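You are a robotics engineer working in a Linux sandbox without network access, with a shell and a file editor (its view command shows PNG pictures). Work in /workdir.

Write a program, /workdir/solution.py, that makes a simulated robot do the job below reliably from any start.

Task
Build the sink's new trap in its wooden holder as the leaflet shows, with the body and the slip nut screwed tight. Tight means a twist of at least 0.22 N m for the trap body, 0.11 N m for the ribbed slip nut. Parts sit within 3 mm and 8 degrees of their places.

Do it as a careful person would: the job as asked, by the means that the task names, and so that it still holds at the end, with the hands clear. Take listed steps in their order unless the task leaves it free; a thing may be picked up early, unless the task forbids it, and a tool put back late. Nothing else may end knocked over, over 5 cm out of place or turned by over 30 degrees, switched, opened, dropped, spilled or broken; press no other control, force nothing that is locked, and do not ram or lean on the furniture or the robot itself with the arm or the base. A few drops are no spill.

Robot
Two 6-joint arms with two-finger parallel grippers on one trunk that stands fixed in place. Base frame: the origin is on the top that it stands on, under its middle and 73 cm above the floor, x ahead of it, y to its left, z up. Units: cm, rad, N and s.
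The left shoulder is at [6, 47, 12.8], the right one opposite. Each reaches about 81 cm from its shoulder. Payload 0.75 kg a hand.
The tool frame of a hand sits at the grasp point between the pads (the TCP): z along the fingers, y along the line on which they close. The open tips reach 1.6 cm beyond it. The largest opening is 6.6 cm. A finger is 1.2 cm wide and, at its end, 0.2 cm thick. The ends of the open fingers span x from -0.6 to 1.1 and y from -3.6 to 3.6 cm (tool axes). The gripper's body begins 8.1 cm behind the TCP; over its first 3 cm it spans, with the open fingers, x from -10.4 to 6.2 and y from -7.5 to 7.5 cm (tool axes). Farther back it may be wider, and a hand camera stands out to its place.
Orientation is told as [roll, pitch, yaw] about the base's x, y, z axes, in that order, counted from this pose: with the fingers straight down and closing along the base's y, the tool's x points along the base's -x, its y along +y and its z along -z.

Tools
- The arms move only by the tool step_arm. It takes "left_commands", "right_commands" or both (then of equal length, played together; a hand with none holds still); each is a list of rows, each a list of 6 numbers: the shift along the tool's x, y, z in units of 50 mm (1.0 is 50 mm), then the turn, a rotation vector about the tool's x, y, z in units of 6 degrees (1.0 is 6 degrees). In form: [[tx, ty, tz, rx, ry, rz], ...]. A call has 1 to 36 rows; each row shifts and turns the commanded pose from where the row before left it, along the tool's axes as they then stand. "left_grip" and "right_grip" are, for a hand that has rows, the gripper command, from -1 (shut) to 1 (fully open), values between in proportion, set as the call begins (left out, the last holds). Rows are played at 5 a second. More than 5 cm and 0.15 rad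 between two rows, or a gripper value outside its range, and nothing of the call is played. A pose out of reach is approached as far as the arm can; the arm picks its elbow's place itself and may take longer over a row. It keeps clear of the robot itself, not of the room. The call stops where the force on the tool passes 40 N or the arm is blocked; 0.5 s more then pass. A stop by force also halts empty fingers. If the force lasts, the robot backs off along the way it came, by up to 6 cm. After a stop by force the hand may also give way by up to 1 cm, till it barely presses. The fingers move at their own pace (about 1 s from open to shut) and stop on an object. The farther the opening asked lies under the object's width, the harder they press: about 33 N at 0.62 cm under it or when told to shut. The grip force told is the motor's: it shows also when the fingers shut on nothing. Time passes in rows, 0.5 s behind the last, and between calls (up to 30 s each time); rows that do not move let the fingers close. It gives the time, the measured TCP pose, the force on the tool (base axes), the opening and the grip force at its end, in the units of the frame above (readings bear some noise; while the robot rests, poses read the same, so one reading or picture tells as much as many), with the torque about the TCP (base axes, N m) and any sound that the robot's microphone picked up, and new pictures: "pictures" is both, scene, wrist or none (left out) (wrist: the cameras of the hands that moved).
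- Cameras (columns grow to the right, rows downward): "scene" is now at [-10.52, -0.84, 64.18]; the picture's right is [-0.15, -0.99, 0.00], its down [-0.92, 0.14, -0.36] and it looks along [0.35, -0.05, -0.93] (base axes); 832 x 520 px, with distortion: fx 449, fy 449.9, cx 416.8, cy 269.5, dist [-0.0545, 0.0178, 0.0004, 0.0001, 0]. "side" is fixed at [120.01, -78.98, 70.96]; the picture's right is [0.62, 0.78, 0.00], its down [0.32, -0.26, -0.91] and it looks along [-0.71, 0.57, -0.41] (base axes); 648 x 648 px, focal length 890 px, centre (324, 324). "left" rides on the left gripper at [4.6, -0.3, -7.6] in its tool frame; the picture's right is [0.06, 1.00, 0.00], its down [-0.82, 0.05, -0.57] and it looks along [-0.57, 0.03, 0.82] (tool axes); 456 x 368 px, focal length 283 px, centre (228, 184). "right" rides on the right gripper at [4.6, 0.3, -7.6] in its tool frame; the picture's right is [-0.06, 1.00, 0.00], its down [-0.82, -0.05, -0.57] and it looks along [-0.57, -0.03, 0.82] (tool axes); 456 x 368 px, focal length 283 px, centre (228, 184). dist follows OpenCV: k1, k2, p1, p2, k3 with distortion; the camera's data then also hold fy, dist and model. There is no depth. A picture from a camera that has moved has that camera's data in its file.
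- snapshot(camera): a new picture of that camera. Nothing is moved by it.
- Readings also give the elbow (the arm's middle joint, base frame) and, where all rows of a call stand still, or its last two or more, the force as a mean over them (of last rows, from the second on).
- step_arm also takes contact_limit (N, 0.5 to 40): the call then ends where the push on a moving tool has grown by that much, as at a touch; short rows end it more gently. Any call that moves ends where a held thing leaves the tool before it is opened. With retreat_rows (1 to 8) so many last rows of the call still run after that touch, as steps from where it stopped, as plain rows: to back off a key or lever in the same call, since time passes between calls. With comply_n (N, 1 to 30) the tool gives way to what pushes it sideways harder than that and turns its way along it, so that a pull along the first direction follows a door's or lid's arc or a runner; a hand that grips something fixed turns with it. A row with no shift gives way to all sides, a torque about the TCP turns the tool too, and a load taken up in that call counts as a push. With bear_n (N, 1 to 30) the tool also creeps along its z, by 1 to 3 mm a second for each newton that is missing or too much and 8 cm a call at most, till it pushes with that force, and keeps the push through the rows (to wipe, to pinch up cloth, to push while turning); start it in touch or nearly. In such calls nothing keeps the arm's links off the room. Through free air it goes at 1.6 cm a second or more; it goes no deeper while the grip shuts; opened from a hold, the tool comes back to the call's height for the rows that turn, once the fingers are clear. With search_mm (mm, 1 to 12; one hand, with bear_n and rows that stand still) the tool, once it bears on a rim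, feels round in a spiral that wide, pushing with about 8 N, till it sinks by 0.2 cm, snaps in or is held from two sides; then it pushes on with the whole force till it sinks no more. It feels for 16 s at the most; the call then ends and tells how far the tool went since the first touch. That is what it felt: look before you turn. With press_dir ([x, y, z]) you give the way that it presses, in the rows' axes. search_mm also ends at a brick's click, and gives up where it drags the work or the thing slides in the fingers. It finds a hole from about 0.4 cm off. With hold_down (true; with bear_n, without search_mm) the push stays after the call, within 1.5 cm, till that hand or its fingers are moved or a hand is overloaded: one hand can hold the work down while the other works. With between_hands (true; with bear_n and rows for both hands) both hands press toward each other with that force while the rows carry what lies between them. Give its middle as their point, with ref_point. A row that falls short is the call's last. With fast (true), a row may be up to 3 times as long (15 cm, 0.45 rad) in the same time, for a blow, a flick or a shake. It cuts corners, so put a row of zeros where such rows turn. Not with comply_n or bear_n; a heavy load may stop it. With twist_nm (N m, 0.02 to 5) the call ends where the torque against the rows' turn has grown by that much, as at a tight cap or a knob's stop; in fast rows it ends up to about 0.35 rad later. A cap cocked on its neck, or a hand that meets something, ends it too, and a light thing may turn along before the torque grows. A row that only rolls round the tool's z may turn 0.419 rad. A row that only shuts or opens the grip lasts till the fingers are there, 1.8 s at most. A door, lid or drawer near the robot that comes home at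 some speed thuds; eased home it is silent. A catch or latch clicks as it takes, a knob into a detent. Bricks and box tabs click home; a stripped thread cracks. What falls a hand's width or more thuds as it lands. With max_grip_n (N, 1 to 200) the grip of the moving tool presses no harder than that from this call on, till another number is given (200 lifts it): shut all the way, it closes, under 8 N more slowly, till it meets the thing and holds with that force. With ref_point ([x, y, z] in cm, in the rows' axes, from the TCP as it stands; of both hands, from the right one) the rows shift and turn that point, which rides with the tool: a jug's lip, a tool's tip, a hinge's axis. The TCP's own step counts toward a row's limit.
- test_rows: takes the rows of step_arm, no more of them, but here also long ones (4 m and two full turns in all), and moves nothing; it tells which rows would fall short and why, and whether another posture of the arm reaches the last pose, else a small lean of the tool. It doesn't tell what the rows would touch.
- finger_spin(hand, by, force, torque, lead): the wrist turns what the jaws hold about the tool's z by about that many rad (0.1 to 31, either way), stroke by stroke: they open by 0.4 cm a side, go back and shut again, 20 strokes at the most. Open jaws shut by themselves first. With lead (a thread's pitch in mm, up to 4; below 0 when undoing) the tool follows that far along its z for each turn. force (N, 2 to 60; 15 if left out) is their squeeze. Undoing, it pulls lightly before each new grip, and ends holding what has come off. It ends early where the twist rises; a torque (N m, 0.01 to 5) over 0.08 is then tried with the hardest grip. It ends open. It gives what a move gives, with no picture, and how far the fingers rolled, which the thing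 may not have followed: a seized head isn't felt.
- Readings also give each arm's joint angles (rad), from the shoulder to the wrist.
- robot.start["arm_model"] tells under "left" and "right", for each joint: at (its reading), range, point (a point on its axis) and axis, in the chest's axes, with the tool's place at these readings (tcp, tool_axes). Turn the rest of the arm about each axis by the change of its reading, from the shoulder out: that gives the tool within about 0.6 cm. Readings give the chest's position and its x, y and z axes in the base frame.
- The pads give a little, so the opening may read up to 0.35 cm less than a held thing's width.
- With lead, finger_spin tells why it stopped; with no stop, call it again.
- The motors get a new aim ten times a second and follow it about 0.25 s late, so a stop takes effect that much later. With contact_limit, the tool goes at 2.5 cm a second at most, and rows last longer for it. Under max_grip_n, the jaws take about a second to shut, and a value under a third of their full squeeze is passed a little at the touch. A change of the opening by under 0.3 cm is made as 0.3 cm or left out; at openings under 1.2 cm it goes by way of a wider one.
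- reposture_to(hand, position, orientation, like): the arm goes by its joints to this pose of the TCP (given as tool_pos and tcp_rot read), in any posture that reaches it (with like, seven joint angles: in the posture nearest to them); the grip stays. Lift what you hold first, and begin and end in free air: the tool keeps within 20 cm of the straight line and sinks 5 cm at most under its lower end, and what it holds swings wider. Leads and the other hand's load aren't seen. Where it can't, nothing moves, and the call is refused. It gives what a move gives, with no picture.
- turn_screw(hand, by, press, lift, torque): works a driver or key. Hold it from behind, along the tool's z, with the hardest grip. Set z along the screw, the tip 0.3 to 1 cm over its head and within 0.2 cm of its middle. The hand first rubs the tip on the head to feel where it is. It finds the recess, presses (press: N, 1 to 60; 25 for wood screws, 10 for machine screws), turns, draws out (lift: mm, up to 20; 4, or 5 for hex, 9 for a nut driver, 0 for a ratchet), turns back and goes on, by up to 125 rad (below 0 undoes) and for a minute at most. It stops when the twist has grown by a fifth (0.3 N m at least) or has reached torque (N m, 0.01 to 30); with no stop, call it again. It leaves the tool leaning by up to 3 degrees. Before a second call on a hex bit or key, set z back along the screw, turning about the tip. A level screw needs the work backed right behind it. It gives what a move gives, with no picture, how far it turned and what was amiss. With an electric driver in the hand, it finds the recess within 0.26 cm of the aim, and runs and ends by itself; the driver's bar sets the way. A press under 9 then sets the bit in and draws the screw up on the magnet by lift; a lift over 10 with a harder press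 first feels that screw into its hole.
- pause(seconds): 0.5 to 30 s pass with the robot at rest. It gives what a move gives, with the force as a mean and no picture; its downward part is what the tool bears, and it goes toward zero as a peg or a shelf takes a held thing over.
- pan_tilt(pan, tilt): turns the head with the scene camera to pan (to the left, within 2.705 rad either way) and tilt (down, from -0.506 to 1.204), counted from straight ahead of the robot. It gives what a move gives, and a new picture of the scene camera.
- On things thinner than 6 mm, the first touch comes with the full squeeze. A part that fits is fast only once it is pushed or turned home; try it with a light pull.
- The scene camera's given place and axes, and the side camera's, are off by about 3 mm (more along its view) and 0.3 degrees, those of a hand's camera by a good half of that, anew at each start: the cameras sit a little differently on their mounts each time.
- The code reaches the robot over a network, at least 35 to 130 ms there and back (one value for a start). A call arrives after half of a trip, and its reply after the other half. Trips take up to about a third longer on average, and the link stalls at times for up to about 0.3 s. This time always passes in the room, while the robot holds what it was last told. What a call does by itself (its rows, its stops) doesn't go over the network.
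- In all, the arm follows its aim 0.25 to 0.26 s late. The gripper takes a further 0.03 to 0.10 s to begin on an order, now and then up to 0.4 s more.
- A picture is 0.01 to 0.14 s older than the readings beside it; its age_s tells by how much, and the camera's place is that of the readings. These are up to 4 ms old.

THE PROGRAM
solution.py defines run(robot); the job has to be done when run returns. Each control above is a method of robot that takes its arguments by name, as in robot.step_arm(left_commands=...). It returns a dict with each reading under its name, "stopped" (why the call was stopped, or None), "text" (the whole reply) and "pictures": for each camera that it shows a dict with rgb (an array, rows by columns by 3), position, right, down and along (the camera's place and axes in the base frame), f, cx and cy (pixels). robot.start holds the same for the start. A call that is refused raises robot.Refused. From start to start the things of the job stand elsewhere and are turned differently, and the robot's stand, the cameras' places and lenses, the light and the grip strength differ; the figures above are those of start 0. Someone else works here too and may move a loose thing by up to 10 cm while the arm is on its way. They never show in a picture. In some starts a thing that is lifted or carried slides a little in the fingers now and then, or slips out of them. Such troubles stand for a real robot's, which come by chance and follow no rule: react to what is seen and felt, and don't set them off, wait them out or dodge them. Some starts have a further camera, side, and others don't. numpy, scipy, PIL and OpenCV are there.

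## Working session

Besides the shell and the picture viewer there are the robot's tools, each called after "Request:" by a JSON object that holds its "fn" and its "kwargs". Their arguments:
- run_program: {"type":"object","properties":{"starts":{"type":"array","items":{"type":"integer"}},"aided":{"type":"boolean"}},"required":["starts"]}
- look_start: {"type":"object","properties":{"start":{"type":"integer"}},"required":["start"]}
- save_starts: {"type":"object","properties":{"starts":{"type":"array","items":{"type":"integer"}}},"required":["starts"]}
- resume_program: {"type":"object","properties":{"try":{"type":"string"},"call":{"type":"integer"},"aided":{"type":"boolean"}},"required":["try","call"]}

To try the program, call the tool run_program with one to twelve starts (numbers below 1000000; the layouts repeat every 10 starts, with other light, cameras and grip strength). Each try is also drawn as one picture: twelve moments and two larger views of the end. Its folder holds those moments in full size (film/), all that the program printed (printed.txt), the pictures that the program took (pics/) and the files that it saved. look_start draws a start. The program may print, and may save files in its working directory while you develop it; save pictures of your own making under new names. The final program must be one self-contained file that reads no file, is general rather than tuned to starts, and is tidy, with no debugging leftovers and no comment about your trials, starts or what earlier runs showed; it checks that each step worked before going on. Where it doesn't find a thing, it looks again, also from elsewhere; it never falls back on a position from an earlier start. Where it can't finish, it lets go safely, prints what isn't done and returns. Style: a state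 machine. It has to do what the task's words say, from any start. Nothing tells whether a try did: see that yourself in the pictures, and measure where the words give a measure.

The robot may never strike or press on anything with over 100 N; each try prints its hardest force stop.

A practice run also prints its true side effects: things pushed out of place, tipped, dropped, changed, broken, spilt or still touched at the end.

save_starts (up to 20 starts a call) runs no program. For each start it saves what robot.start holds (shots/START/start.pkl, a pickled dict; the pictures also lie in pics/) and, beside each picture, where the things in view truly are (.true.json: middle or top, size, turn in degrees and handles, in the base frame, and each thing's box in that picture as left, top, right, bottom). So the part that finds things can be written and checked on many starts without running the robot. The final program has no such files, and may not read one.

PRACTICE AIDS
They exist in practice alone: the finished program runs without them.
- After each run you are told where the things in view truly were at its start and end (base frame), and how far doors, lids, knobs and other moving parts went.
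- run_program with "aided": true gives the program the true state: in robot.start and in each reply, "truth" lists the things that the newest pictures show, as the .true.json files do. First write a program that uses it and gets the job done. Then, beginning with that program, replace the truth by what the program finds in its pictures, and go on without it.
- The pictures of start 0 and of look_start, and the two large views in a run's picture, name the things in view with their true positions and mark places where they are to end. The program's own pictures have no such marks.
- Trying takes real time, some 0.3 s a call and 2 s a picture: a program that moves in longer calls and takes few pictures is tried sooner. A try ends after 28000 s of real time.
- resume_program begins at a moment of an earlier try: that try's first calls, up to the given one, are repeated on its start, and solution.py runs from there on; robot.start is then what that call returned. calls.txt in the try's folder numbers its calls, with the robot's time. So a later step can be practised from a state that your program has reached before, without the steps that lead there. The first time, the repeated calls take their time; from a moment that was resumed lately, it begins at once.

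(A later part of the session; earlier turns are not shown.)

```bash
cd /workdir/dev && cat s50_scene.py s60_bench.py
```

```text
# ---------------------------------------------------------------- finding things


def lattice(xs, ys, step):
    x, y = np.meshgrid(np.arange(xs[0], xs[1] + 1e-6, step), np.arange(ys[0], ys[1] + 1e-6, step), indexing="ij")
    return np.stack([x, y, np.zeros_like(x)], -1)


def disc(radius):
    return cv2.getStructuringElement(cv2.MORPH_ELLIPSE, (2 * radius + 1, 2 * radius + 1))


class Scan:
    """Looks through one view for things on the table, by their colours and edges."""

    STEP = 0.5
    GRID = lattice((-35, 65), (-75, 75), STEP)

    def __init__(self, view):
        self.view = view
        middle = self.GRID[(np.abs(self.GRID - (14, 0, 0)) < (15, 40, 1)).all(-1)]
        shades = np.log(view.smooth + 6)
        shades -= np.median(view.sample(shades, view.project(middle[view.sees(middle)])), axis=0)
        warm, red, light = shades[..., 0] - shades[..., 2], shades[..., 0] - shades[..., 1], shades.mean(2)
        table = (np.abs(warm) < 0.17) & (light > -0.7)
        reddish = (red > 0.35) & (red > 0.65 * warm)
        masks = {"table": table, "red": reddish, "wood": (warm > 0.55) & (red > 0.2) & ~reddish,
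                 "dark": (light < cv2.blur(light, (15, 15)) - 0.15) & (light < -0.15) & ~reddish, "pale": ~table & (warm <= 0.55), "paper": ~table & (light > -0.4)}
        self.masks = {name: mask.astype(np.float32) for name, mask in masks.items()}

    def share(self, colour, points):
        return self.view.sample(self.masks[colour], self.view.project(points)) * self.view.shows(points)

    def patches(self, colour, height, closing, opening):
        """The outlines of this colour's patches, as if they lay at that height."""
        mask = (self.share(colour, self.GRID + UP * height) > 0.5).astype(np.uint8)
        mask = cv2.morphologyEx(cv2.morphologyEx(mask, cv2.MORPH_CLOSE, disc(closing)), cv2.MORPH_OPEN, disc(opening))
        lines = cv2.findContours(mask, cv2.RETR_EXTERNAL, cv2.CHAIN_APPROX_SIMPLE)[0]
        return [self.GRID[line[:, 0, 1], line[:, 0, 0], :2].astype(np.float32) for line in lines]

    def table_outline(self):
        return planes_round(np.vstack([patch for patch in self.patches("table", 0.0, 1, 5)
                                       if cv2.contourArea(patch) > 30]).astype(float))

    def leaflet(self, table):
        """Its bottom edge is a long line with table before it and paper behind."""
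        blue = self.share("table", self.GRID)
        paper = self.share("paper", self.GRID) * (distance(table, self.GRID[..., :2]) < -2) - blue
        best, found = 0.12, None
        for yaw in np.radians(np.arange(0, 360, 3)):
            along, across, _ = np.moveaxis(lattice((-22, 22), (-22, 22), self.STEP) @ about_z(yaw), -1, 0)
            strips = [(np.abs(along - side) < 1.25) & (np.abs(across) < 21) for side in (1.25, -1.25)]
            behind, before = (cv2.filter2D(mask.astype(np.float32), -1, strip / strip.sum())
                              for mask, strip in zip((paper, blue), strips))
            score = behind * before * (self.GRID @ about_z(yaw)[:, 0] > 0)
            if score.max() > best:
                best = score.max()
                found = Body("leaflet", SHAPES["leaflet"], pose(self.GRID.reshape(-1, 3)[score.argmax()], about_z(yaw)))
        return found

    def wooden(self, name, table, least_area, most_area, long_axis):
        """The wooden thing of this size whose edges fit best."""
        found = []
        for patch in self.patches("wood", 0.8, 2, 1):
            if least_area < cv2.contourArea(cv2.convexHull(patch)) < most_area and distance(table, patch).max() < 1:
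                middle, size, angle = cv2.minAreaRect(patch)
                yaw = math.radians(angle) + (size[0] < size[1]) * math.pi / 2 - long_axis
                body = Body(name, SHAPES[name], pose(middle + (0,), about_z(yaw)), spread(0.5, yaw=0.06))
                Fit(self.view, [body]).solve()
                found.append(body)
        return max(found, key=lambda body: body.support * min(body.seen, 40), default=None)

    def spots(self, colour, height, table, known):
        """Places where something of this colour shows with some table round it."""
        points = self.GRID + UP * height
        free = (distance(table, self.GRID[..., :2]) < 0) & self.view.shows(points)
        free[free] = self.view.sees(points[free], known)
        inner = cv2.blur(self.share(colour, points) * free, (7, 7))
        around = cv2.blur(self.share("table", points), (25, 25))
        return self.GRID[::5, ::5][((inner > 0.08) & (around > 0.25))[::5, ::5]]

    def covers(self, bodies, known):
        """For poses of a part at one spot, from 0 to 1: it has the right colour, which ends where the part does."""
        part = PARTS[bodies[0].name]
        middle = self.view.project(carry(bodies[0].frame, UP * part.height / 2))
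        points = lattice((-9, 9), (-9, 9), 0.25) + self.view.on_level(middle, 0.0)[0]
        flat = points.reshape(-1, 3)
        shares, in_sight = self.share(part.colour, points), self.view.sees(flat, known).reshape(points.shape[:2])
        scores = []
        for body in bodies:
            inside = body.hides(flat, self.view.eye).reshape(in_sight.shape)
            near, band = (cv2.dilate(inside.astype(np.uint8), disc(width)) > 0 for width in (1, 5))
            cover, spill = (shares[where & in_sight].sum() / max(1, where.sum()) for where in (inside, band & ~near))
            scores.append(cover * (1 - spill))
        return np.array(scores)

    def candidates(self, name, lies, table, known):
        """The likeliest poses of a part, as (likeness, body); lies are its poses about the origin to choose from."""
        part, trials, found = PARTS[name], [], []
        for spot in self.spots(part.colour, carry(lies[0], UP * part.height / 2)[2], table, known):
            body = Body(name, SHAPES[name], pose(spot) @ lies[0], spread(0.55))
            trials.append((Fit(self.view, [body], known).search(2), body))
        for _, first in sorted(trials, key=lambda trial: -trial[0]):
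            if len(found) < 8 and all(norm(first.frame[:3, 3] - body.frame[:3, 3]) > 1.0 for _, body in found):
                doubt = spread(0.15, yaw=0.12 * (len(lies) > 1))
                turned = [Body(name, first.pieces, first.frame @ inverse(lies[0]) @ lie, doubt) for lie in lies]
                covers = self.covers(turned, known)
                body = turned[int(covers.argmax())]
                Fit(self.view, [body], known).solve()
                found.append((body.support * covers.max(), body))
        return found


# ---------------------------------------------------------------- what is known of the table


class Bench:
    """Where the things are, kept up to date from the pictures."""

    def __init__(self, arms):
        self.fixed = [Body("pole", SHAPES["pole"], pose())]
        self.fixed += [Body("arm foot", SHAPES["arm foot"], pose(arm.shoulder * (1, 1, 0))) for arm in arms]
        self.things = {}
        self.stack = []
        self.table = None
        self.refuted = []

    def bodies(self, but=()):
        return [body for name, body in self.things.items() if name not in but] + self.fixed

    def axis(self, height):
        return self.things["holder"].frame[:3, 3] + UP * height

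    def clearance(self, points, but=()):
        return min(body.clearance(points) for body in self.bodies(but))

    def loosen(self, name, height=None):
        """Allows for a stacked part having been touched: it may lean about the pocket, or about its own foot."""
        body = self.things[name]
        if height is not None:
            body.frame = pose(self.axis(height), about_z(heading(body.frame)))
        swing = lever(UP * (body.frame[2, 3] - 1.0))
        body.doubt = (swing @ spread(tilt=0.02) @ swing.T
                      + spread(0.07, 0.08, 0.03 if name == "seal" else 0.015, 0.15 * (name == "body")))

    # ---- with the head's camera, or any other, from afar

    def find_fixtures(self, view):
        scan = Scan(view)
        self.table = scan.table_outline()
        leaflet = scan.leaflet(self.table)
        if leaflet:
            self.fixed = [body for body in self.fixed if body.name != "leaflet"] + [leaflet]
        holder = scan.wooden("holder", self.table, 110, 260, 0.0)
        if holder and sighted(holder):
            holder.doubt = spread()
            self.things["holder"] = holder

    def lies(self, name):
        """The ways in which a part may stand, each as a list of poses about the origin."""
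        if name == "body":
            return [[pose(axes=about_z(yaw)) for yaw in np.arange(24) * math.pi / 12]]
        return [[pose(UP * REST_HEIGHT)]] if name == "seal" else [[pose()]]

    def find_parts(self, view, names):
        """Looks for these parts on the table, and takes the clearest sightings first."""
        scan = Scan(view)
        if "seal" in names:
            rest = scan.wooden("rest", self.table, 12, 50, math.pi / 2)
            if rest and rest.support > 0.35:
                rest.doubt = spread(0.35, yaw=0.03)
                self.things["rest"] = rest
        for least in (0.45, 0.12):
            found = [sighting for name in names if name not in self.things for lies in self.lies(name)
                     for sighting in scan.candidates(name, lies, self.table, self.bodies(but=("rest",)))]
            for likeness, body in sorted(found, key=lambda sighting: -sighting[0]):
                if likeness > least and body.name not in self.things and self.may_be_there(body):
                    body.doubt = spread(0.4, yaw=0.15 * (body.name == "body"))
                    self.things[body.name] = body

    def may_be_there(self, body):
        spot = body.frame[:3, 3]
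        return (self.clearance(carry(body.frame, body.corners), but=("rest", "holder")) > -0.7
                and distance(self.table, spot[:2]) < -1
                and all(name != body.name or norm(spot - where) > 2.0 for name, where in self.refuted))

    # ---- with a hand's camera

    def look(self, hand):
        """Takes a picture and fits to it the held part, the hand's pose and the things. Returns the view."""
        view = hand.picture()
        if hand.held:
            swing = lever(hand.held.frame[:3, 3] - PAD)
            slide = swing @ np.diag([0.3, 0.0, 0.5, 0.0, 0.1, 0.0]) ** 2 @ swing.T
            self.refit(view, hand.held, [hand.fingers()], spread(0.1, 0.1, 0.02, 0.02), slide + spread(0.03, 0.0, 0.01, 0.03),
                       4 * slide + spread(0.1, 0.0, 0.03, 0.15))
        slopes = hand.set_in_room(view)
        start, prior = view.frame, view.doubt
        fit = Fit(view, list(self.things.values()), self.fixed)
        fit.solve()
        doubtful = [body for body in fit.bodies if not sighted(body)]
        if doubtful:
            found = view.frame if len(doubtful) < len(fit.bodies) else start
            fit.undo()
            view.frame, view.doubt = found, spread()
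            lost = [body for body in doubtful if not self.sought_nearby(view, body)]
            view.frame, view.doubt = start, prior
            fit = Fit(view, [body for body in fit.bodies if body not in lost], lost + self.fixed)
        if (fit.solve() if doubtful else 1.0) > 0.42 and fit.bodies:
            fit.keep()
            hand.learn(view, slopes, prior)
        else:
            fit.undo()
        return view

    def sought_nearby(self, view, body):
        if body.seen < 40 or body.name == "holder":
            return False
        wider = spread(0.25, 0.1, 0.03) if body.name in self.stack else spread(0.45)
        return self.refit(view, body, self.bodies(), wider, keep=False)

    @staticmethod
    def refit(view, body, others, *extras, keep=True):
        """Fits one body with more and more doubt, till it is sighted; otherwise it stays as it was."""
        doubt = body.doubt
        for extra in extras:
            body.doubt = doubt + extra
            fit = Fit(view, [body], others)
            fit.solve()
            if sighted(body):
                if keep:
                    fit.keep()
                return True
            fit.undo()
        body.doubt = doubt
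        return False

    def darkness(self, view, frame):
        """How much of the seal's top shows dark if it is at this pose on the cup; 0 if too little of it is in sight."""
        cup = self.things["cup"]
        top, rim = carry(frame, circle(60) * SEAL_WALL + UP * 0.3), carry(cup.frame, circle(60) * 2.25 + UP * 6.0)
        top, rim = (view.sample(view.smooth, view.project(points[view.sees(points, [cup])])).mean(1) for points in (top, rim))
        return float((top < 0.5 * np.percentile(rim, 70)).mean()) if min(len(top), len(rim)) >= 12 else 0.0

    def read_yaw(self, view, name, period):
        """Finds how a part is turned from its one piece that is not round."""
        body = self.things[name]
        others = self.bodies()
        turned = [Body(name, body.pieces[1:], body.frame @ pose(axes=about_z(yaw)), spread(0.03, yaw=0.03))
                  for yaw in np.arange(0, period, period / 24)]
        others = [other for other in others if other is not body] + [Body(name, body.pieces[:1], body.frame)]
        view.doubt = spread()
        best = max(turned, key=lambda piece: Fit(view, [piece], others).search())
        Fit(view, [best], others).refine()
        if best.support > 0.5 and best.seen >= 12:
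            body.frame = pose(body.frame[:3, 3], best.frame[:3, :3])
            return True
        return False
```

```bash
cd /workdir/dev && cat s70_plan.py; cat dev0.py dev1.py mk.sh last.sh show.sh ed.py lib.py r3.py
```

```text
# ---------------------------------------------------------------- planning


class Grip:
    """A way to take a part: the tool's axes, and its offset from the part's origin."""

    def __init__(self, body, axes, offset, opening):
        self.body, self.axes, self.offset, self.opening = body, axes, offset, opening

    def pose(self, above=0.0):
        return pose(self.body.frame[:3, 3] + self.offset + UP * above, self.axes)

    def leaning(self, angle):
        """The same grip with the hand leant back about the pads, which takes the arm farther."""
        axes = self.axes @ turn([0.0, -angle, 0.0])
        return Grip(self.body, axes, self.offset + (self.axes - axes) @ PAD + UP * 0.3 * abs(angle), self.opening)


class Planner:
    """Chooses poses and ways on which a hand and its load keep clear of everything."""

    ROLLS = np.arange(-5, 6) * 0.5
    LEANS = (0.0, 0.17, 0.34, 0.5)
    MOST_ROLL = 2.8
    HOVER = 6.5

    def __init__(self, bench):
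        self.bench = bench

    def room(self, hand, tools, opening=None, but=()):
        """The least clearance at these poses of the tool; below zero if one of them is out of reach."""
        points = hand_points(hand.opening if opening is None else opening)
        if hand.held:
            points = np.vstack([points, carry(hand.held.frame, hand.held.corners)])
        if any(hand.arm.spare_reach(tool) < 1.0 or abs(hand.arm.roll(tool)) > self.MOST_ROLL for tool in tools):
            return -1.0
        return self.bench.clearance(np.vstack([carry(tool, points) for tool in tools]), but)

    def route(self, hand, goal, start=None):
        """The shortest way to the goal with room enough, as a list of poses, or None."""
        arm, start = hand.arm, hand.pose if start is None else start
        ends = [start[:3, 3], goal[:3, 3]]
        rolls = [arm.roll(start), arm.roll(goal)]
        wanted = min(2.0, 0.85 * min(self.room(hand, [start]), self.room(hand, [goal])))
        heights = (12.0, 17.0, 22.0, 27.0)
        overs = [[arm.upright(np.r_[end[:2], max(height, end[2])], roll) for height in heights]
                 for end, roll in zip(ends, rolls)]
        middles = [arm.upright(spot + UP * height, roll) for spot in lattice((6, 30), (-30, 30), 6.0).reshape(-1, 3)
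                   for height in heights for roll in {0.0, rolls[1]}]
        ways = [[]] + [[via] for via in overs[0] + overs[1] + middles] + [list(pair) for pair in zip(*overs)]
        ways += [[overs[0][0], via, overs[1][0]] for via in middles]

        def length(way):
            return sum(norm(b[:3, 3] - a[:3, 3]) + 2.0 for a, b in zip([start] + way, way + [goal]))

        def is_clear(a, b):
            count = int(norm(b[:3, 3] - a[:3, 3]) / 2 + abs(arm.roll(b) - arm.roll(a)) * 4) + 2
            return self.room(hand, arm.between(a, b, np.linspace(0, 1, count)[1:])) >= wanted

        for way in sorted(ways, key=length):
            if wanted > 0 and all(self.room(hand, [via]) >= wanted for via in way):
                if all(is_clear(a, b) for a, b in zip([start] + way, way + [goal])):
                    return way + [goal]
        return None

    def best_of(self, hand, options, least=0.4):
        """Of (score, room, poses, choice), the best choice that the hand can get to and through."""
        for _, room, poses, choice in sorted((option for option in options if option[1] > least),
                                             key=lambda option: -option[0])[:6]:
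            way = self.route(hand, poses[0])
            if way and hand.can_go(*way, *poses[1:]):
                return choice
        return None

    def grips(self, hand, body):
        part, spot = PARTS[body.name], body.frame[:3, 3]
        turns = [hand.arm.upright(spot, roll)[:3, :3] for roll in self.ROLLS]
        if body.name != "seal":
            return [Grip(body, axes, UP * part.grip - axes[:, 0] * (0.05 if part.twist else 0.3), FULL_OPENING)
                    for axes in turns]
        rest = self.bench.things.get("rest")
        if spot[2] > REST_HEIGHT / 2 and rest:
            turns = [about_z(heading(rest.frame) + side * math.pi / 2) @ FINGERS_DOWN for side in (-1, 1)]
        lift = UP * max(part.grip, 1.62 - spot[2])
        return [Grip(body, axes, lift - axes[:, :2] @ (0.35, side * SEAL_WALL), 1.4) for axes in turns for side in (-1, 1)]

    def leans(self, hand, part):
        """The leans of the hand with which it reaches well enough to put this part in its place."""
        tool = hand.arm.upright(self.bench.axis(part.mouth + part.grip + 3.0), 0.0)
        return [angle for angle in self.LEANS if hand.arm.spare_reach(tool @ pose(axes=turn([0.0, -angle, 0.0]))) > 3.0]

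    def grip_options(self, hand, body):
        options = []
        for upright, angle in itertools.product(self.grips(hand, body), self.leans(hand, PARTS[body.name]) or self.LEANS):
            grip = upright.leaning(angle)
            poses = [grip.pose(self.HOVER), grip.pose(self.HOVER / 2), grip.pose()]
            room = self.room(hand, poses, grip.opening, but=(body.name, "rest" if body.name == "seal" else None))
            score = min(room, 2.5) + 0.5 * min(hand.arm.spare_reach(poses[0]), 4.0) - 0.4 * abs(hand.arm.roll(poses[0]))
            options.append((score - 4.0 * angle, room, [poses[0], poses[-1]], grip))
        return options

    def grip_for(self, hand, body):
        return self.best_of(hand, self.grip_options(hand, body), least=0.25)

    def putting_options(self, hand, seat, above, but=()):
        """Ways to bring the held part down onto a seat, each with the turn about the seat's axis as its choice."""
        options = []
        for yaw in np.arange(12) * math.pi / 6:
            if hand.held.name != "cup" or seat[2, 3] < 0.3 or abs(wrap(yaw, math.pi / 3)) < 0.01:
                tool = seat @ pose(axes=about_z(yaw)) @ inverse(hand.held.frame)
                room = self.room(hand, [raised(tool, above), raised(tool, above / 2), tool], but=but)
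                score = min(room, 2.5) + 0.5 * min(hand.arm.spare_reach(raised(tool, above)), 4.0)
                options.append((score - 0.6 * abs(hand.arm.roll(tool)), room, [raised(tool, above), tool],
                                pose(axes=about_z(yaw))))
        return options

    def free_spot(self, hand):
        """A roomy place on the table for the held part, as the part's pose."""
        spots = [spot for spot in lattice((-6, 36), (-42, 42), 3.0).reshape(-1, 3)
                 if distance(self.bench.table, spot[:2]) < -9 and 24 < norm((spot - hand.arm.shoulder)[:2]) < 48]
        scores = np.array([self.bench.clearance(circle(12) * 7.0 + spot + UP * 0.3) - 0.03 * norm(spot - hand.pose[:3, 3])
                           for spot in spots])
        return self.best_of(hand, [(score + scores[index], room, poses, pose(spots[index]) @ turned)
                                   for index in np.argsort(-scores)[:8]
                                   for score, room, poses, turned in self.putting_options(hand, pose(spots[index]), 4.0)], least=0.8)

    def viewpoint(self, hand, body, back, over, roll=0.0):
        """A pose for the tool, about so far back from the body and over its foot, from which its camera sees it well."""
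        options = []
        for turned, farther in itertools.product(self.ROLLS, (0.0, 3.0, 6.0, 10.0, 14.0)):
            tool = hand.arm.upright(body.frame[:3, 3] + UP * (over + 0.5 * farther), turned)
            tool[:3, 3] += tool[:3, 0] * (back + farther)
            room = self.room(hand, [tool])
            if room > 2.0:
                view = hand.carry_view(copy.copy(hand.camera), tool)
                edges = carry(body.frame, body.edges(view.eye, 1.0)[0])
                seen = view.sees(edges, self.bench.bodies(but=(body.name,))).mean()
                options.append((4 * seen - abs(turned - roll) - 0.15 * farther, room, [tool], tool))
        return self.best_of(hand, options)

    def stroke(self, hand, spot):
        """The longest run of wrist rolls with room for them at this spot, from its first to its last."""
        rolls = np.arange(2.4, -2.41, -0.2)
        clear = [self.room(hand, [hand.arm.upright(spot, roll + beyond) for beyond in (0.1, -0.3)], FULL_OPENING,
                           but=self.bench.stack) > 1.0 for roll in rolls]
        runs = [[roll for roll, _ in run] for free, run in itertools.groupby(zip(rolls, clear), lambda pair: pair[1]) if free]
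        run = max(runs, key=len, default=[0.4, -0.4])
        return run[0], run[-1]


# ---------------------------------------------------------------- dev helpers
import pickle as _pk, time as _time
np.set_printoptions(suppress=True, linewidth=200, precision=2)
_f = open('log.txt', 'w')
def say(*a): _f.write(' '.join(str(x) for x in a)+'\n'); _f.flush()
NAMES={'trap cup':'cup','black seal':'seal','inlet pipe':'pipe','red washer':'washer','steel waste fitting':'fitting','trap body':'body','ribbed slip nut':'nut','seal rest':'rest'}
def true_frame(t):
    c=np.array(t['centre'],float); a=math.radians(t['yaw'])
    c[2]=t['foot_top_z'][0]
    if t['name']=='trap body': c[:2]-=1.25*np.array([math.cos(a),math.sin(a)])
    return pose(c,about_z(a))
def overlay(v,bodies,occ=(),sc=2):
    im=cv2.resize(v.rgb[:,:,::-1].astype(np.uint8),None,fx=sc,fy=sc,interpolation=cv2.INTER_CUBIC)
    for b in bodies:
        P,T=v.outline(b,list(bodies)+list(occ),5)
        if not len(P): continue
        px,n=v.trace(b.frame,P,T); o,w=v.find_edges(px,n,2.0)
        for p,oo,ww in zip(px,o,w):
            col=(0,255,0) if ww>0 and abs(oo)<0.7 else (0,0,255)
            cv2.circle(im,(int((p[0]+.5)*sc*16-8),int((p[1]+.5)*sc*16-8)),14,col,-1,cv2.LINE_AA,4)
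    return im
_n=[0]
def shot(tag,v,bodies,occ=()):
    _n[0]+=1; cv2.imwrite('o%03d_%s.jpg'%(_n[0],tag),overlay(v,bodies,occ),[cv2.IMWRITE_JPEG_QUALITY,90]); return _n[0]
def tw(t): return 'mm %s deg %s'%(np.round(t[:3]*10,1),np.round(np.degrees(t[3:]),1))
def brief(r,h):
    keys=[k for k in r if k not in ('text','pictures','truth','time','stopped') and not k.startswith(('left_','right_','chest','head')) and 'joints allow' not in k]
    return 't%.1f F%s T%s w%.2f g%.0f stop=%s %s'%(r['time'],r[h+'_wrist_force'],r[h+'_ft_torque'],r[h+'_width'],r[h+'_grasp_force'],r['stopped'],{k:r[k] for k in keys})
class Rec:
    """records calls"""
    def __init__(s,robot): s._r=robot; s.start=robot.start; s.Refused=robot.Refused; s.log=[]
    def __getattr__(s,n):
        f=getattr(s._r,n)
        def g(**k):
            r=f(**k); s.log.append((n,k,{a:b for a,b in r.items() if a!='pictures'})); return r
        return g
    def dump(s,extra=None): _pk.dump(({k:v for k,v in s.start.items() if k!='pictures'},s.log,extra),open('rec.pkl','wb'))
# ---- dev wrapper: logging, checkpoints, resume
import io as _io, os as _os, traceback as _tb, builtins as _bi
_T0=_time.time(); _G=globals()
def print(*a): _bi.print(*a); say('!!',*a)
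class Counted:
    def __init__(s,robot,n=0): s._r=robot; s.start=robot.start; s.Refused=robot.Refused; s.n=n; s.t=robot.start.get('time',0); s.truth={}; s.last=None
    def __getattr__(s,k):
        f=getattr(s._r,k)
        def g(**kw):
            s.n+=1; r=f(**kw); s.t=r.get('time',s.t); s.last=r
            for t in r.get('truth',[]): s.truth[NAMES.get(t['name'],t['name'])]=t
            if r.get('stopped'): say('      STOP',s.n,r['stopped'][:150])
            if k=='test_rows' and 'short' in r['text']: say('      test',r['text'][:200])
            for key in r:
                if 'sound' in key or 'heard' in key: say('      SOUND',s.n,key,r[key])
            return r
        return g
def _pid(o):
    if isinstance(o,Counted): return 'robot'
    if isinstance(o,type) and _G.get(o.__name__) is o and o.__module__==Job.__module__: return 'cls:'+o.__name__
    if isinstance(o,list):
        for k,v in SHAPES.items():
            if o is v: return 'shape:'+k
    if isinstance(o,np.ndarray) and o.size>50000: return 'big'
def _dump(job,state,path):
    p=_pk.Pickler(open(path,'wb')); p.persistent_id=_pid; p.dump((job,state))
def _load(path,robot):
    u=_pk.Unpickler(open(path,'rb')); u.persistent_load=lambda i:robot if i=='robot' else None if i=='big' else _G[i[4:]] if i.startswith('cls:') else SHAPES[i[6:]]
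    return u.load()
_look=Bench.look; _tag=['']
def _look2(s,hand):
    t0=_time.process_time(); p0=hand.pose; v=_look(s,hand); bs=[b for b in s.things.values() if b.seen>=8]; txt=''
    if hand.held:
        h=hand.held; txt='[%s %.2f/%d at %s ax %s] '%(h.name,h.support,h.seen,h.frame[:3,3],np.degrees(h.frame[:2,2]).round(1))
        r=v.riders; v.riders=r[:1]; n=shot(_tag[0],v,bs+[Body(h.name,h.pieces,v.frame@inverse(hand.mount)@h.frame)],s.bodies()); v.riders=r
    else: n=shot(_tag[0],v,bs,s.bodies())
    d=twist_between(p0,hand.pose)
    say('   look',n,hand.side[0],txt+' '.join('%s %.2f/%d'%(b.name,b.support,b.seen) for b in bs),'| d %.1fmm %.1fdeg'%(norm(d[:3])*10,math.degrees(norm(d[3:]))),'%.1fs'%(_time.process_time()-t0))
    return v
Bench.look=_look2
def _wrap(cls,name,fmt):
    f=getattr(cls,name)
    def g(s,*a,**k):
        t0=_time.process_time(); r=f(s,*a,**k); m=fmt(s,a,r,_time.process_time()-t0)
        if m: say('     ',m)
        return r
    g.__name__=name; setattr(cls,name,g)
_trace=[]
_sh=Hand.shift
def _shift(s,*a,**k):
    r=_sh(s,*a,**k); _trace.append((s.pose,s.push)); return r
Hand.shift=_shift
def _steps(s,t):
    f=s.held.frame if s.held else np.eye(4); o=' '.join('(%.1f %.1f %.1f|%.0f)'%(*((p@f-t@f)[:3,3]*10),F) for p,F in _trace[-14:]); _trace.clear(); return o
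_wrap(Hand,'lower_to',lambda s,a,r,t:(len(_trace),_trace.clear(),'lower %s mm F%.1f %s'%((-s.miss(a[0])*10).round(1),s.push,'' if r else 'BLOCKED'))[2])
_wrap(Hand,'land',lambda s,a,r,t:'land '+_steps(s,a[0]))
def _sag(s,a,r,t):
    d=twist_between(s.aim,s.reading); b=s.arm.bearing(s.aim[:3,3]); Rz=about_z(-b)
    return 'move %s reach %.0f z %.0f roll %.1f sag %s %s miss %s'%(s.side[0],norm((s.aim[:3,3]-s.arm.shoulder)[:2]),s.aim[2,3],s.arm.roll(s.aim),(Rz@d[:3]*10).round(1),np.degrees(Rz@d[3:]).round(1),(-s.miss(a[-1])*10).round(1))
_wrap(Hand,'move',_sag)
_wrap(Hand,'open',lambda s,a,r,t:a and a[0]<6 and 'open %.2f w%.2f'%(a[0],s.opening))
_rise=Hand.rise
def _rise2(s,h):
    p=s.pose; r=_rise(s,h); d=twist_between(p,s.pose); Rz=about_z(-s.arm.bearing(p[:3,3])); _trace.clear()
    say('      rise %.1f reach %.0f: %s %s'%(h,norm((p[:3,3]-s.arm.shoulder)[:2]),(Rz@d[:3]*10).round(1),np.degrees(Rz@d[3:]).round(1))); return r
Hand.rise=_rise2
_J=[]; _call=Hand.call
def _call2(s,rows,*a,**k):
    r=_call(s,rows,*a,**k); _J.append(dict(side=s.side,aim=s.aim,reading=s.reading,joints=s.joints,cmd=s.arm.joints_for(s.aim),got=s.arm.joints_for(s.reading),push=s.push,rows=rows,stopped=r['stopped'],tag=_tag[0],n=s.robot.n)); return r
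Hand.call=_call2
def nextparam():
    L=open('/workdir/dev/queue.txt').read().strip().split('\n'); n=int(L[0]); return eval(L[1+len([d for d in _os.listdir('/workdir/runs') if int(d[:3])>n])-1])
_wrap(Bench,'darkness',lambda s,a,r,t:'darkness %.2f'%r)
_wrap(Job,'feel_for_pocket',lambda s,a,r,t:'pocket %.2f '%r+' '.join('%.1f/%.2f|%.0f'%(math.degrees(heading(p)),p[2,3],F) for p,F in _trace))
_wrap(Planner,'grip_for',lambda s,a,r,t:r and 'grip %s lean %.2f roll %.1f %.1fs'%(a[0].side,lean(r.pose()),a[0].arm.roll(r.pose()),t))
_wrap(Hand,'shut',lambda s,a,r,t:'shut w%.2f'%s.opening)
_wrap(Hand,'find_mount',lambda s,a,r,t:'mount %s %s'%(r,s.mount[:3,3]))
_wrap(Hand,'roll_by',lambda s,a,r,t:'roll %.2f -> %.2f T%.2f F%.1f %s'%(a[0],s.arm.roll(s.pose),s.twist,s.push,(s.pose@s.held.frame)[:3,3]))
_wrap(Planner,'route',lambda s,a,r,t:(r is None or t>1.5) and 'route %s to %s %.1fs'%(r and len(r),a[1][:3,3],t))
_wrap(Bench,'read_yaw',lambda s,a,r,t:'yaw %s %.1f'%(r,math.degrees(heading(s.things[a[1]].frame))%60))
def _found(s,a,r,t):
    shot('scan',a[0],[b for b in s.things.values()],s.bodies())
    return 'scan %d %s -> %s %.1fs'%(_n[0],a[1],' '.join('%s %s %.2f'%(b.name,b.frame[:3,3].round(1),b.support) for b in s.things.values() if b.name in list(a[1])+['rest','holder']),t)
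_wrap(Bench,'find_parts',_found)
def run(robot):
    R=Counted(robot); state=None
    if robot.start.get('time',1)>0.5:
        d,n=open('/workdir/dev/resume.txt').read().split()[:2]; R.n=int(n)
        job,name=_load('/workdir/runs/%s/ck%s.pkl'%(d,n),R); state=getattr(job,name)
        if _os.path.exists('/workdir/dev/patch.py'): 
            env=dict(_G,job=job,state=state); exec(open('/workdir/dev/patch.py').read(),env); state=env['state']
    else: job=Job(R); state=job.survey
    stop=open('/workdir/dev/stop.txt').read().split() if _os.path.exists('/workdir/dev/stop.txt') else []
    while state:
        _tag[0]=job.name+'_'+state.__name__
        t=R.truth.get(job.name); b=job.bench.things.get(job.name) if state.__name__!='choose' else None
        if state.__name__=='choose' and job.bench.stack: t=R.truth.get(job.bench.stack[-1]); b=job.bench.things.get(job.bench.stack[-1])
        say('== %s %s call %d t %.0f real %.0f cpu %.0f'%(job.name,state.__name__,R.n,R.t,_time.time()-_T0,_time.process_time()),job.hand.side,
            'est %s %.1fdeg'%((b.frame[:3,3]-job.bench.axis(0)*(b.name in job.bench.stack)),math.degrees(lean(b.frame))) if b else '','true %s z%s yaw %s tilt %s'%(t['centre'][:2],t['foot_top_z'][0],t['yaw'],t['tilt']) if t else '')
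        _dump(job,state.__name__,'ck%d.pkl'%R.n)
        if _tag[0] in stop or ('setback' in stop and sum(job.setbacks.values())>=int(stop[stop.index('setback')+1])): break
        try: state=job.attempt(state)
        except Exception: say(_tb.format_exc()); raise
    _pk.dump(_J,open('joints.pkl','wb'))
    say('END todo',job.todo,'setbacks',dict(job.setbacks),'calls',R.n,'t %.0f real %.0f'%(R.t,_time.time()-_T0))
#!/bin/bash
# mk.sh extra files...
cd /workdir/dev
cat s[0-9][0-9]_*.py "$@" > ../solution.py
python3 -m py_compile ../solution.py
#!/bin/bash
cd /workdir/runs; d=$(ls -d */ | tail -1); echo $d; awk "/$1/{f=1} f" $d/log.txt | grep -v "${2:-zzzz}" | cut -c1-${3:-170}; cat $d/printed.txt | tail -5
#!/bin/bash
# show.sh cols scale glob...
cd /workdir/runs; d=${RUN:-$(ls -d */ | tail -1)}; cd $d; c=$1; s=$2; shift; shift; python3 ../../dev/mont.py /workdir/v/m.jpg $c $s $(ls $@)
def sub(f,*pairs):
    s=open(f).read()
    for a,b in pairs:
        assert s.count(a)==1,(f,a,s.count(a)); s=s.replace(a,b)
    open(f,'w').write(s)
def between(f,a,b,new):
    s=open(f).read(); i=s.index(a); j=s.index(b,i) if b else len(s); open(f,'w').write(s[:i]+new+s[j:])
import os,glob,pickle,json
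for _f in sorted(glob.glob('/workdir/dev/s[0-9][0-9]_*.py')): exec(compile(open(_f).read(),_f,'exec'))
os.chdir('/workdir/v'); exec(open('/workdir/dev/dev0.py').read())
def load(n):
    st=pickle.load(open('/workdir/shots/%d/start.pkl'%n,'rb')); T={t['name']:t for t in json.load(open('/workdir/shots/%d/pics/000_scene.true.json'%n))['things']}
    return st,{NAMES.get(k,k):t for k,t in T.items()}
import sys; sys.path.insert(0,'/workdir/dev')
from mont import mont
def tool_frame(r,h): return pose(r[h+'_tool_pos'],Rotation.from_euler('xyz',r[h+'_tcp_rot']).as_matrix()@FINGERS_DOWN)
exec(open('/workdir/dev/lib.py').read())
class R: pass
for n in range(20):
    st,T=load(n); r=R(); r.start=st; job=Job(r); b=job.bench
    b.find_fixtures(View(st['pictures']['scene']))
    def edge(p,d):
        t=0
        while distance(b.table,np.array(p)+t*np.array(d))<0 and t<100: t+=0.5
        return t
    L=[x for x in b.fixed if x.name=='leaflet']
    print(n,'table y+ %.0f y- %.0f x+ %.0f x- %.0f'%(edge((6,0),(0,1)),edge((6,0),(0,-1)),edge((0,-30),(1,0)),edge((0,-30),(-1,0))),'holder',b.things['holder'].frame[:2,3] if 'holder' in b.things else None,'leaf',(L[0].frame[:2,3],round(math.degrees(heading(L[0].frame)))) if L else None, T.get('trap leaflet',{}).get('centre'),
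      [(h.pose[:3,3].round(0),round(job.planner.room(h,[h.pose]),1),round(h.arm.spare_reach(h.pose),1)) for h in job.hands])
```

```bash
cd /workdir/dev && cat s80_job.py
```

```text
# ---------------------------------------------------------------- the job


class Setback(Exception):
    """A step did not go as meant."""


class Job:
    """The state machine: each state is a method that returns the next state."""

    MOST_SETBACKS = 8

    def __init__(self, robot):
        self.robot = robot
        self.hands = [Hand(robot, side) for side in ("left", "right")]
        self.bench = Bench([hand.arm for hand in self.hands])
        self.planner = Planner(self.bench)
        self.todo = list(PARTS)
        self.setbacks = collections.Counter()
        self.hand, self.grip = self.hands[0], None
        self.turned, self.idle_twists = 0.0, []

    def run(self):
        state = self.survey
        while state:
            state = self.attempt(state)

    def attempt(self, state):
        try:
            return state()
        except (Setback, self.robot.Refused) as reason:
            print("setback while at %s (%s): %s" % (state.__name__, self.name, reason))
            self.setbacks[self.name] += 1
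            return None if state == self.finish else self.recover

    @property
    def name(self):
        return self.todo[0] if self.todo else "end"

    @property
    def part(self):
        return PARTS[self.name]

    # ---- helpers

    def travel(self, hand, goal):
        way = self.planner.route(hand, goal)
        if way is None:
            raise Setback("no clear way")
        stopped = hand.move(*way)
        if stopped:
            raise Setback(stopped)

    def park(self, hand):
        side = np.sign(hand.arm.shoulder[1])
        spots = [hand.arm.upright(np.array([x, side * y, 26.0]), 0.0) for x, y in ((24, 36), (20, 30), (14, 26))]
        spot = max(spots, key=lambda spot: min(3.0, self.planner.room(hand, [spot])))
        if norm(hand.miss(spot)) > 3.0:
            self.travel(hand, spot)

    def take_turn(self, hand):
        """Makes this the working hand; the first time, it learns from the holder where it truly is."""
        for other in self.hands:
            if other is not hand:
                self.park(other)
        self.hand = hand
        if hand.calibrated:
            return
        holder, mounted, sightings = self.bench.things["holder"], False, 0
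        for back, over, roll in ((7, 17, 0.0), (5, 12, 1.0), (5, 14, -1.0), (9, 15, 0.5), (9, 20, -0.5)):
            mounted = mounted or hand.find_mount()
            self.look_at(holder, back, over, roll)
            sightings += sighted(holder)
            if sightings == 3:
                hand.calibrated = True
                return
        raise Setback("the hand's camera does not find the holder")

    def look_at(self, body, back, over, roll=0.0):
        spot = self.planner.viewpoint(self.hand, body, back, over, roll)
        if spot is None:
            raise Setback("no place from which to see the " + body.name)
        self.travel(self.hand, spot)
        return self.bench.look(self.hand)

    def head_view(self, pan):
        view = View(self.robot.pan_tilt(pan=pan, tilt=1.15)["pictures"]["scene"])
        if "holder" in self.bench.things:
            view.doubt = spread(0.3, 0.3, 0.005, 0.005)
            known = [Body(body.name, body.pieces, body.frame, body.doubt) for body in self.bench.things.values()]
            fit = Fit(view, known, self.bench.fixed)
            if fit.solve() < 0.35:
                fit.undo()
            view.doubt = spread()
        return view

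    def confirm(self, body):
        self.bench.look(self.hand)
        if not sighted(body):
            del self.bench.things[body.name]
            self.bench.refuted.append((body.name, body.frame[:3, 3]))
            raise Setback("it is not where it was seen")

    def grasp(self, force):
        hand = self.hand
        hand.shut(force)
        hand.held = self.bench.things.pop(self.name)
        hand.held.frame = inverse(hand.pose) @ hand.held.frame
        hand.held.doubt = spread(0.12, 0.08, 0.02)
        if self.name != "seal":
            hand.held.frame[1, 3] = 0.0
        self.feel_hold()

    def feel_hold(self):
        hand = self.hand
        if hand.opening < max(0.12, self.part.width - 1.2):
            hand.held = None
            raise Setback("the fingers are empty")

    def see_hold(self):
        self.feel_hold()
        self.bench.look(self.hand)
        if not sighted(self.hand.held):
            raise Setback("the held part is not seen as expected")

    def release(self):
        hand, body = self.hand, self.hand.held
        body.frame, hand.held = hand.pose @ body.frame, None
        body.doubt = spread(0.2, yaw=0.08 * (body.name == "body"))
        self.bench.things[body.name] = body
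        hand.open(2.6 if body.name == "seal" else FULL_OPENING)
        return body

    def feel_for_pocket(self):
        """Turns the cup to and fro on the pocket's mouth till it sinks in; returns how far it was turned."""
        hand = self.hand
        start, pressed = hand.pose @ hand.held.frame, hand.extra_push()
        for angle in [0.05] * 4 + [-0.05] * 12 + [0.05] * 15:
            foot = (hand.pose @ hand.held.frame)[:3, 3]
            if foot[2] < start[2, 3] - 0.2:
                break
            aside = 0.5 * (self.bench.axis(0) - foot)[:2]
            step = np.r_[aside, -0.15 * (hand.extra_push() < min(6.0, pressed)), UP * angle]
            hand.shift(lever(hand.pose[:3, 3] - foot) @ step)
        return wrap(heading(hand.pose @ hand.held.frame) - heading(start))

    def rise_clear(self):
        """Goes straight up till the hand and its load are free of what stands round them."""
        hand = self.hand
        for height in np.arange(0.0, 16.0, 1.5):
            higher = raised(hand.pose, height + 1.5)
            lowest = carry(hand.pose, carry(hand.held.frame, hand.held.corners) if hand.held else [(0, 0, 1.6)])[:, 2].min()
            if hand.arm.spare_reach(higher) < 1.5 or (
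                    lowest + height > 3.0 and self.planner.room(hand, [raised(hand.pose, height)]) > 2.0):
                break
        hand.rise(max(height, 1.5))

    # ---- states

    def survey(self):
        self.bench.find_fixtures(View(self.robot.start["pictures"]["scene"]))
        for hand in self.hands:
            self.park(hand)
        for pan in (0.0, 0.7, -0.7):
            view = View(self.robot.pan_tilt(pan=pan, tilt=1.15)["pictures"]["scene"])
            self.bench.find_fixtures(view)
            if "holder" in self.bench.things:
                self.bench.find_parts(view, self.todo)
                return self.choose
        raise Setback("the holder is not found")

    def choose(self):
        """Takes on the next part, with the hand that is best placed for it."""
        if not self.todo:
            return self.finish
        if self.name not in self.bench.things:
            return self.find
        body, scores = self.bench.things[self.name], {}
        for hand in self.hands:
            options = [option[0] for option in self.planner.grip_options(hand, body) if option[1] > 0.25]
            if options:
                scores[hand] = max(options) + 0.5 * hand.calibrated + 0.2 * (hand is self.hand)
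        for hand in sorted(scores, key=scores.get, reverse=True):
            self.take_turn(hand)
            self.grip = self.planner.grip_for(hand, body)
            if self.grip:
                return self.pick
        del self.bench.things[self.name]
        raise Setback("no hand can get at it")

    def find(self):
        for hand in self.hands:
            self.park(hand)
        for pan in (0.0, 0.8, -0.8):
            self.bench.find_parts(self.head_view(pan), [name for name in self.todo if name not in self.bench.things])
            if self.name in self.bench.things:
                return self.choose
        self.bench.refuted.clear()
        raise Setback("it is not found")

    def pick(self):
        hand, grip, body = self.hand, self.grip, self.grip.body
        hand.open(grip.opening)
        if self.name == "cup":
            for roll in (0.0, 1.0, -1.0):
                view = self.look_at(body, 7.0, 9.0, roll)
                if sighted(body) and self.bench.read_yaw(view, "cup", math.pi / 3):
                    break
        self.travel(hand, grip.pose(self.planner.HOVER))
        for above in (3.0, 0.0):
            self.confirm(body)
            if not hand.lower_to(grip.pose(above), within=0.1):
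                raise Setback("the fingers met something")
        self.confirm(body)
        self.grasp(self.part.force)
        hand.rise(self.planner.HOVER)
        self.see_hold()
        return self.place

    def set_down(self):
        """Puts the held part on a free spot of the table, to take it anew."""
        hand = self.hand
        seat = self.planner.free_spot(hand)
        if seat is None:
            raise Setback("no free spot on the table")
        self.travel(hand, raised(seat, 4.0) @ inverse(hand.held.frame))
        self.feel_hold()
        self.bench.look(hand)
        hand.lower_to(raised(seat, 0.8) @ inverse(hand.held.frame), within=0.3)
        hand.land(seat @ inverse(hand.held.frame))
        body = self.release()
        body.frame = pose(body.frame[:3, 3] * (1, 1, 0), about_z(heading(body.frame)))
        hand.rise(self.planner.HOVER)
        self.confirm(body)
        return self.choose

    def place(self):
        hand, part, bench = self.hand, self.part, self.bench
        guide, mouth = bench.things[part.on], part.mouth - part.lands

        def seat(above=0.0):
            return guide.frame @ pose(UP * (part.lands - guide.frame[2, 3] + above))

        turned = self.planner.best_of(hand, self.planner.putting_options(hand, seat(), mouth + 3.0, bench.stack + ["holder"]))
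        if turned is None:
            raise Setback("no room to put it in place")

        def tool(above=0.0):
            aside = UP[[0, 2, 1]] * np.sign(hand.held.frame[1, 3]) * 0.12 * (self.name == "seal")
            return seat(above) @ turned @ inverse(hand.held.frame) @ pose(aside)

        self.travel(hand, tool(mouth + 3.0))
        self.see_hold()
        hand.lower_to(tool(mouth + 0.7))
        self.see_hold()
        allowed = 0.28 if part.twist and mouth < 1 else 0.4
        if hand.land(tool(), ledges=(mouth,)) > allowed:
            self.see_hold()
            if self.name == "cup" and -hand.miss(tool())[2] > allowed:
                turned = turned @ pose(axes=about_z(self.feel_for_pocket()))
                hand.land(tool())
        self.feel_hold()
        if -hand.miss(tool())[2] > allowed:
            raise Setback("it sticks %.1f mm above its seat" % (-10 * hand.miss(tool())[2]))
        bench.stack.append(self.name)
        self.turned, self.idle_twists = 0.0, []
        if not part.twist:
            return self.check
        return self.screw if lean(hand.pose) < 0.08 else self.regrip

    def screw(self):
        """One stroke of the wrist, down the thread."""
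        hand, part = self.hand, self.part
        last = self.planner.stroke(hand, hand.pose[:3, 3])[1]
        while hand.arm.roll(hand.pose) - last > 0.1:
            angle = min(1.2, hand.arm.roll(hand.pose) - last)
            foot = (hand.pose @ hand.held.frame)[:3, 3]
            stopped = hand.roll_by(angle, 0.5 * (self.bench.axis(0) - foot)[:2], THREAD_LEAD * angle / (2 * math.pi),
                                   0.07 if foot[2] < part.home + 0.3 else 0.14, twist_nm=0.2)
            self.turned += angle
            if not stopped and hand.twist < self.idle_twist() + 0.15:
                self.idle_twists.append(hand.twist)
            elif self.tighten():
                return self.check
        if self.turned > 45:
            raise Setback("the thread does not take")
        return self.regrip

    def idle_twist(self):
        return float(np.median(self.idle_twists)) if self.idle_twists else 0.2

    def tighten(self):
        """Turns on in small steps till the twist, less the wrist's own friction, is well over what tight means."""
        most = 0.0
        for _ in range(16):
            self.hand.roll_by(0.025)
            most = max(most, self.hand.twist - self.idle_twist())
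            if most > 0.33:
                break
        print("%s: twist %.2f N m" % (self.name, most))
        return most > self.part.twist + 0.04

    def regrip(self):
        """Takes the part on the thread anew, with an upright hand and the wrist wound back."""
        hand, part = self.hand, self.part
        body = self.release() if hand.held else self.bench.things[self.name]
        self.bench.loosen(self.name, body.frame[2, 3])
        spot = carry(body.frame, UP * part.grip)
        if lean(hand.pose) < 0.08 and norm(hand.pose[:3, 3] - spot) < 1.5:
            hand.rise(1.5)
            first = self.planner.stroke(hand, spot)[0]
            hand.spin(hand.arm.roll(hand.pose) - first)
        else:
            self.rise_clear()
            hand = min(self.hands, key=lambda each: norm(spot - each.arm.shoulder))
            self.take_turn(hand)
            first = self.planner.stroke(hand, spot)[0]
            hand.open()
            self.travel(hand, hand.arm.upright(spot + UP * self.planner.HOVER, first))
            self.bench.look(hand)
            hand.lower_to(hand.arm.upright(carry(body.frame, UP * (part.grip + 2.0)), first), within=0.15)
        self.bench.look(hand)
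        if not hand.lower_to(hand.arm.upright(carry(body.frame, UP * part.grip), first), within=0.1):
            raise Setback("the fingers met something")
        self.grasp(200 if self.name == "body" else 16)
        return self.screw

    def seated(self, name, view):
        body, part = self.bench.things[name], PARTS[name]
        if name == "seal" and self.bench.darkness(view, body.frame) < 0.8:
            return False
        off = body.frame[:3, 3] - self.bench.axis(part.home)
        slack = 0.6 if name == "seal" else 0.25
        return sighted(body) and norm(off[:2]) < 0.35 and abs(off[2]) < slack and lean(body.frame) < 0.12 + slack / 4

    def check(self):
        """Lets go, and sees whether the part sits where it should."""
        hand, bench = self.hand, self.bench
        body = self.release() if hand.held else bench.things[self.name]
        bench.loosen(self.name, self.part.home)
        for name in bench.stack[:-1]:
            bench.loosen(name)
        self.rise_clear()
        if self.name == "seal":
            hand.rise(2.0)
            hand.open()
        view = bench.look(hand)
        for roll in (0.0, 1.0, -1.0):
            if self.seated(self.name, view):
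                self.todo.pop(0)
                return self.choose
            bench.loosen(self.name, self.part.home)
            view = self.look_at(body, 8.0, self.part.height + 7.0, roll)
        bench.stack.remove(self.name)
        del bench.things[self.name]
        raise Setback("it does not sit in its place")

    def recover(self):
        if self.setbacks[self.name] > self.MOST_SETBACKS:
            return self.finish
        if "holder" not in self.bench.things:
            return self.survey
        hand = self.hand
        if hand.held:
            self.feel_hold()
        self.rise_clear()
        if not hand.held:
            return self.choose
        for name in self.bench.stack:
            self.bench.loosen(name)
        return self.place if self.setbacks[self.name] % 3 else self.set_down

    def finish(self):
        for name in self.todo:
            print("not done:", name)
        for hand in self.hands:
            self.hand = hand
            hand.open()
            hand.held = None
            self.rise_clear()
            self.park(hand)
        return None


def run(robot):
    Job(robot).run()
```

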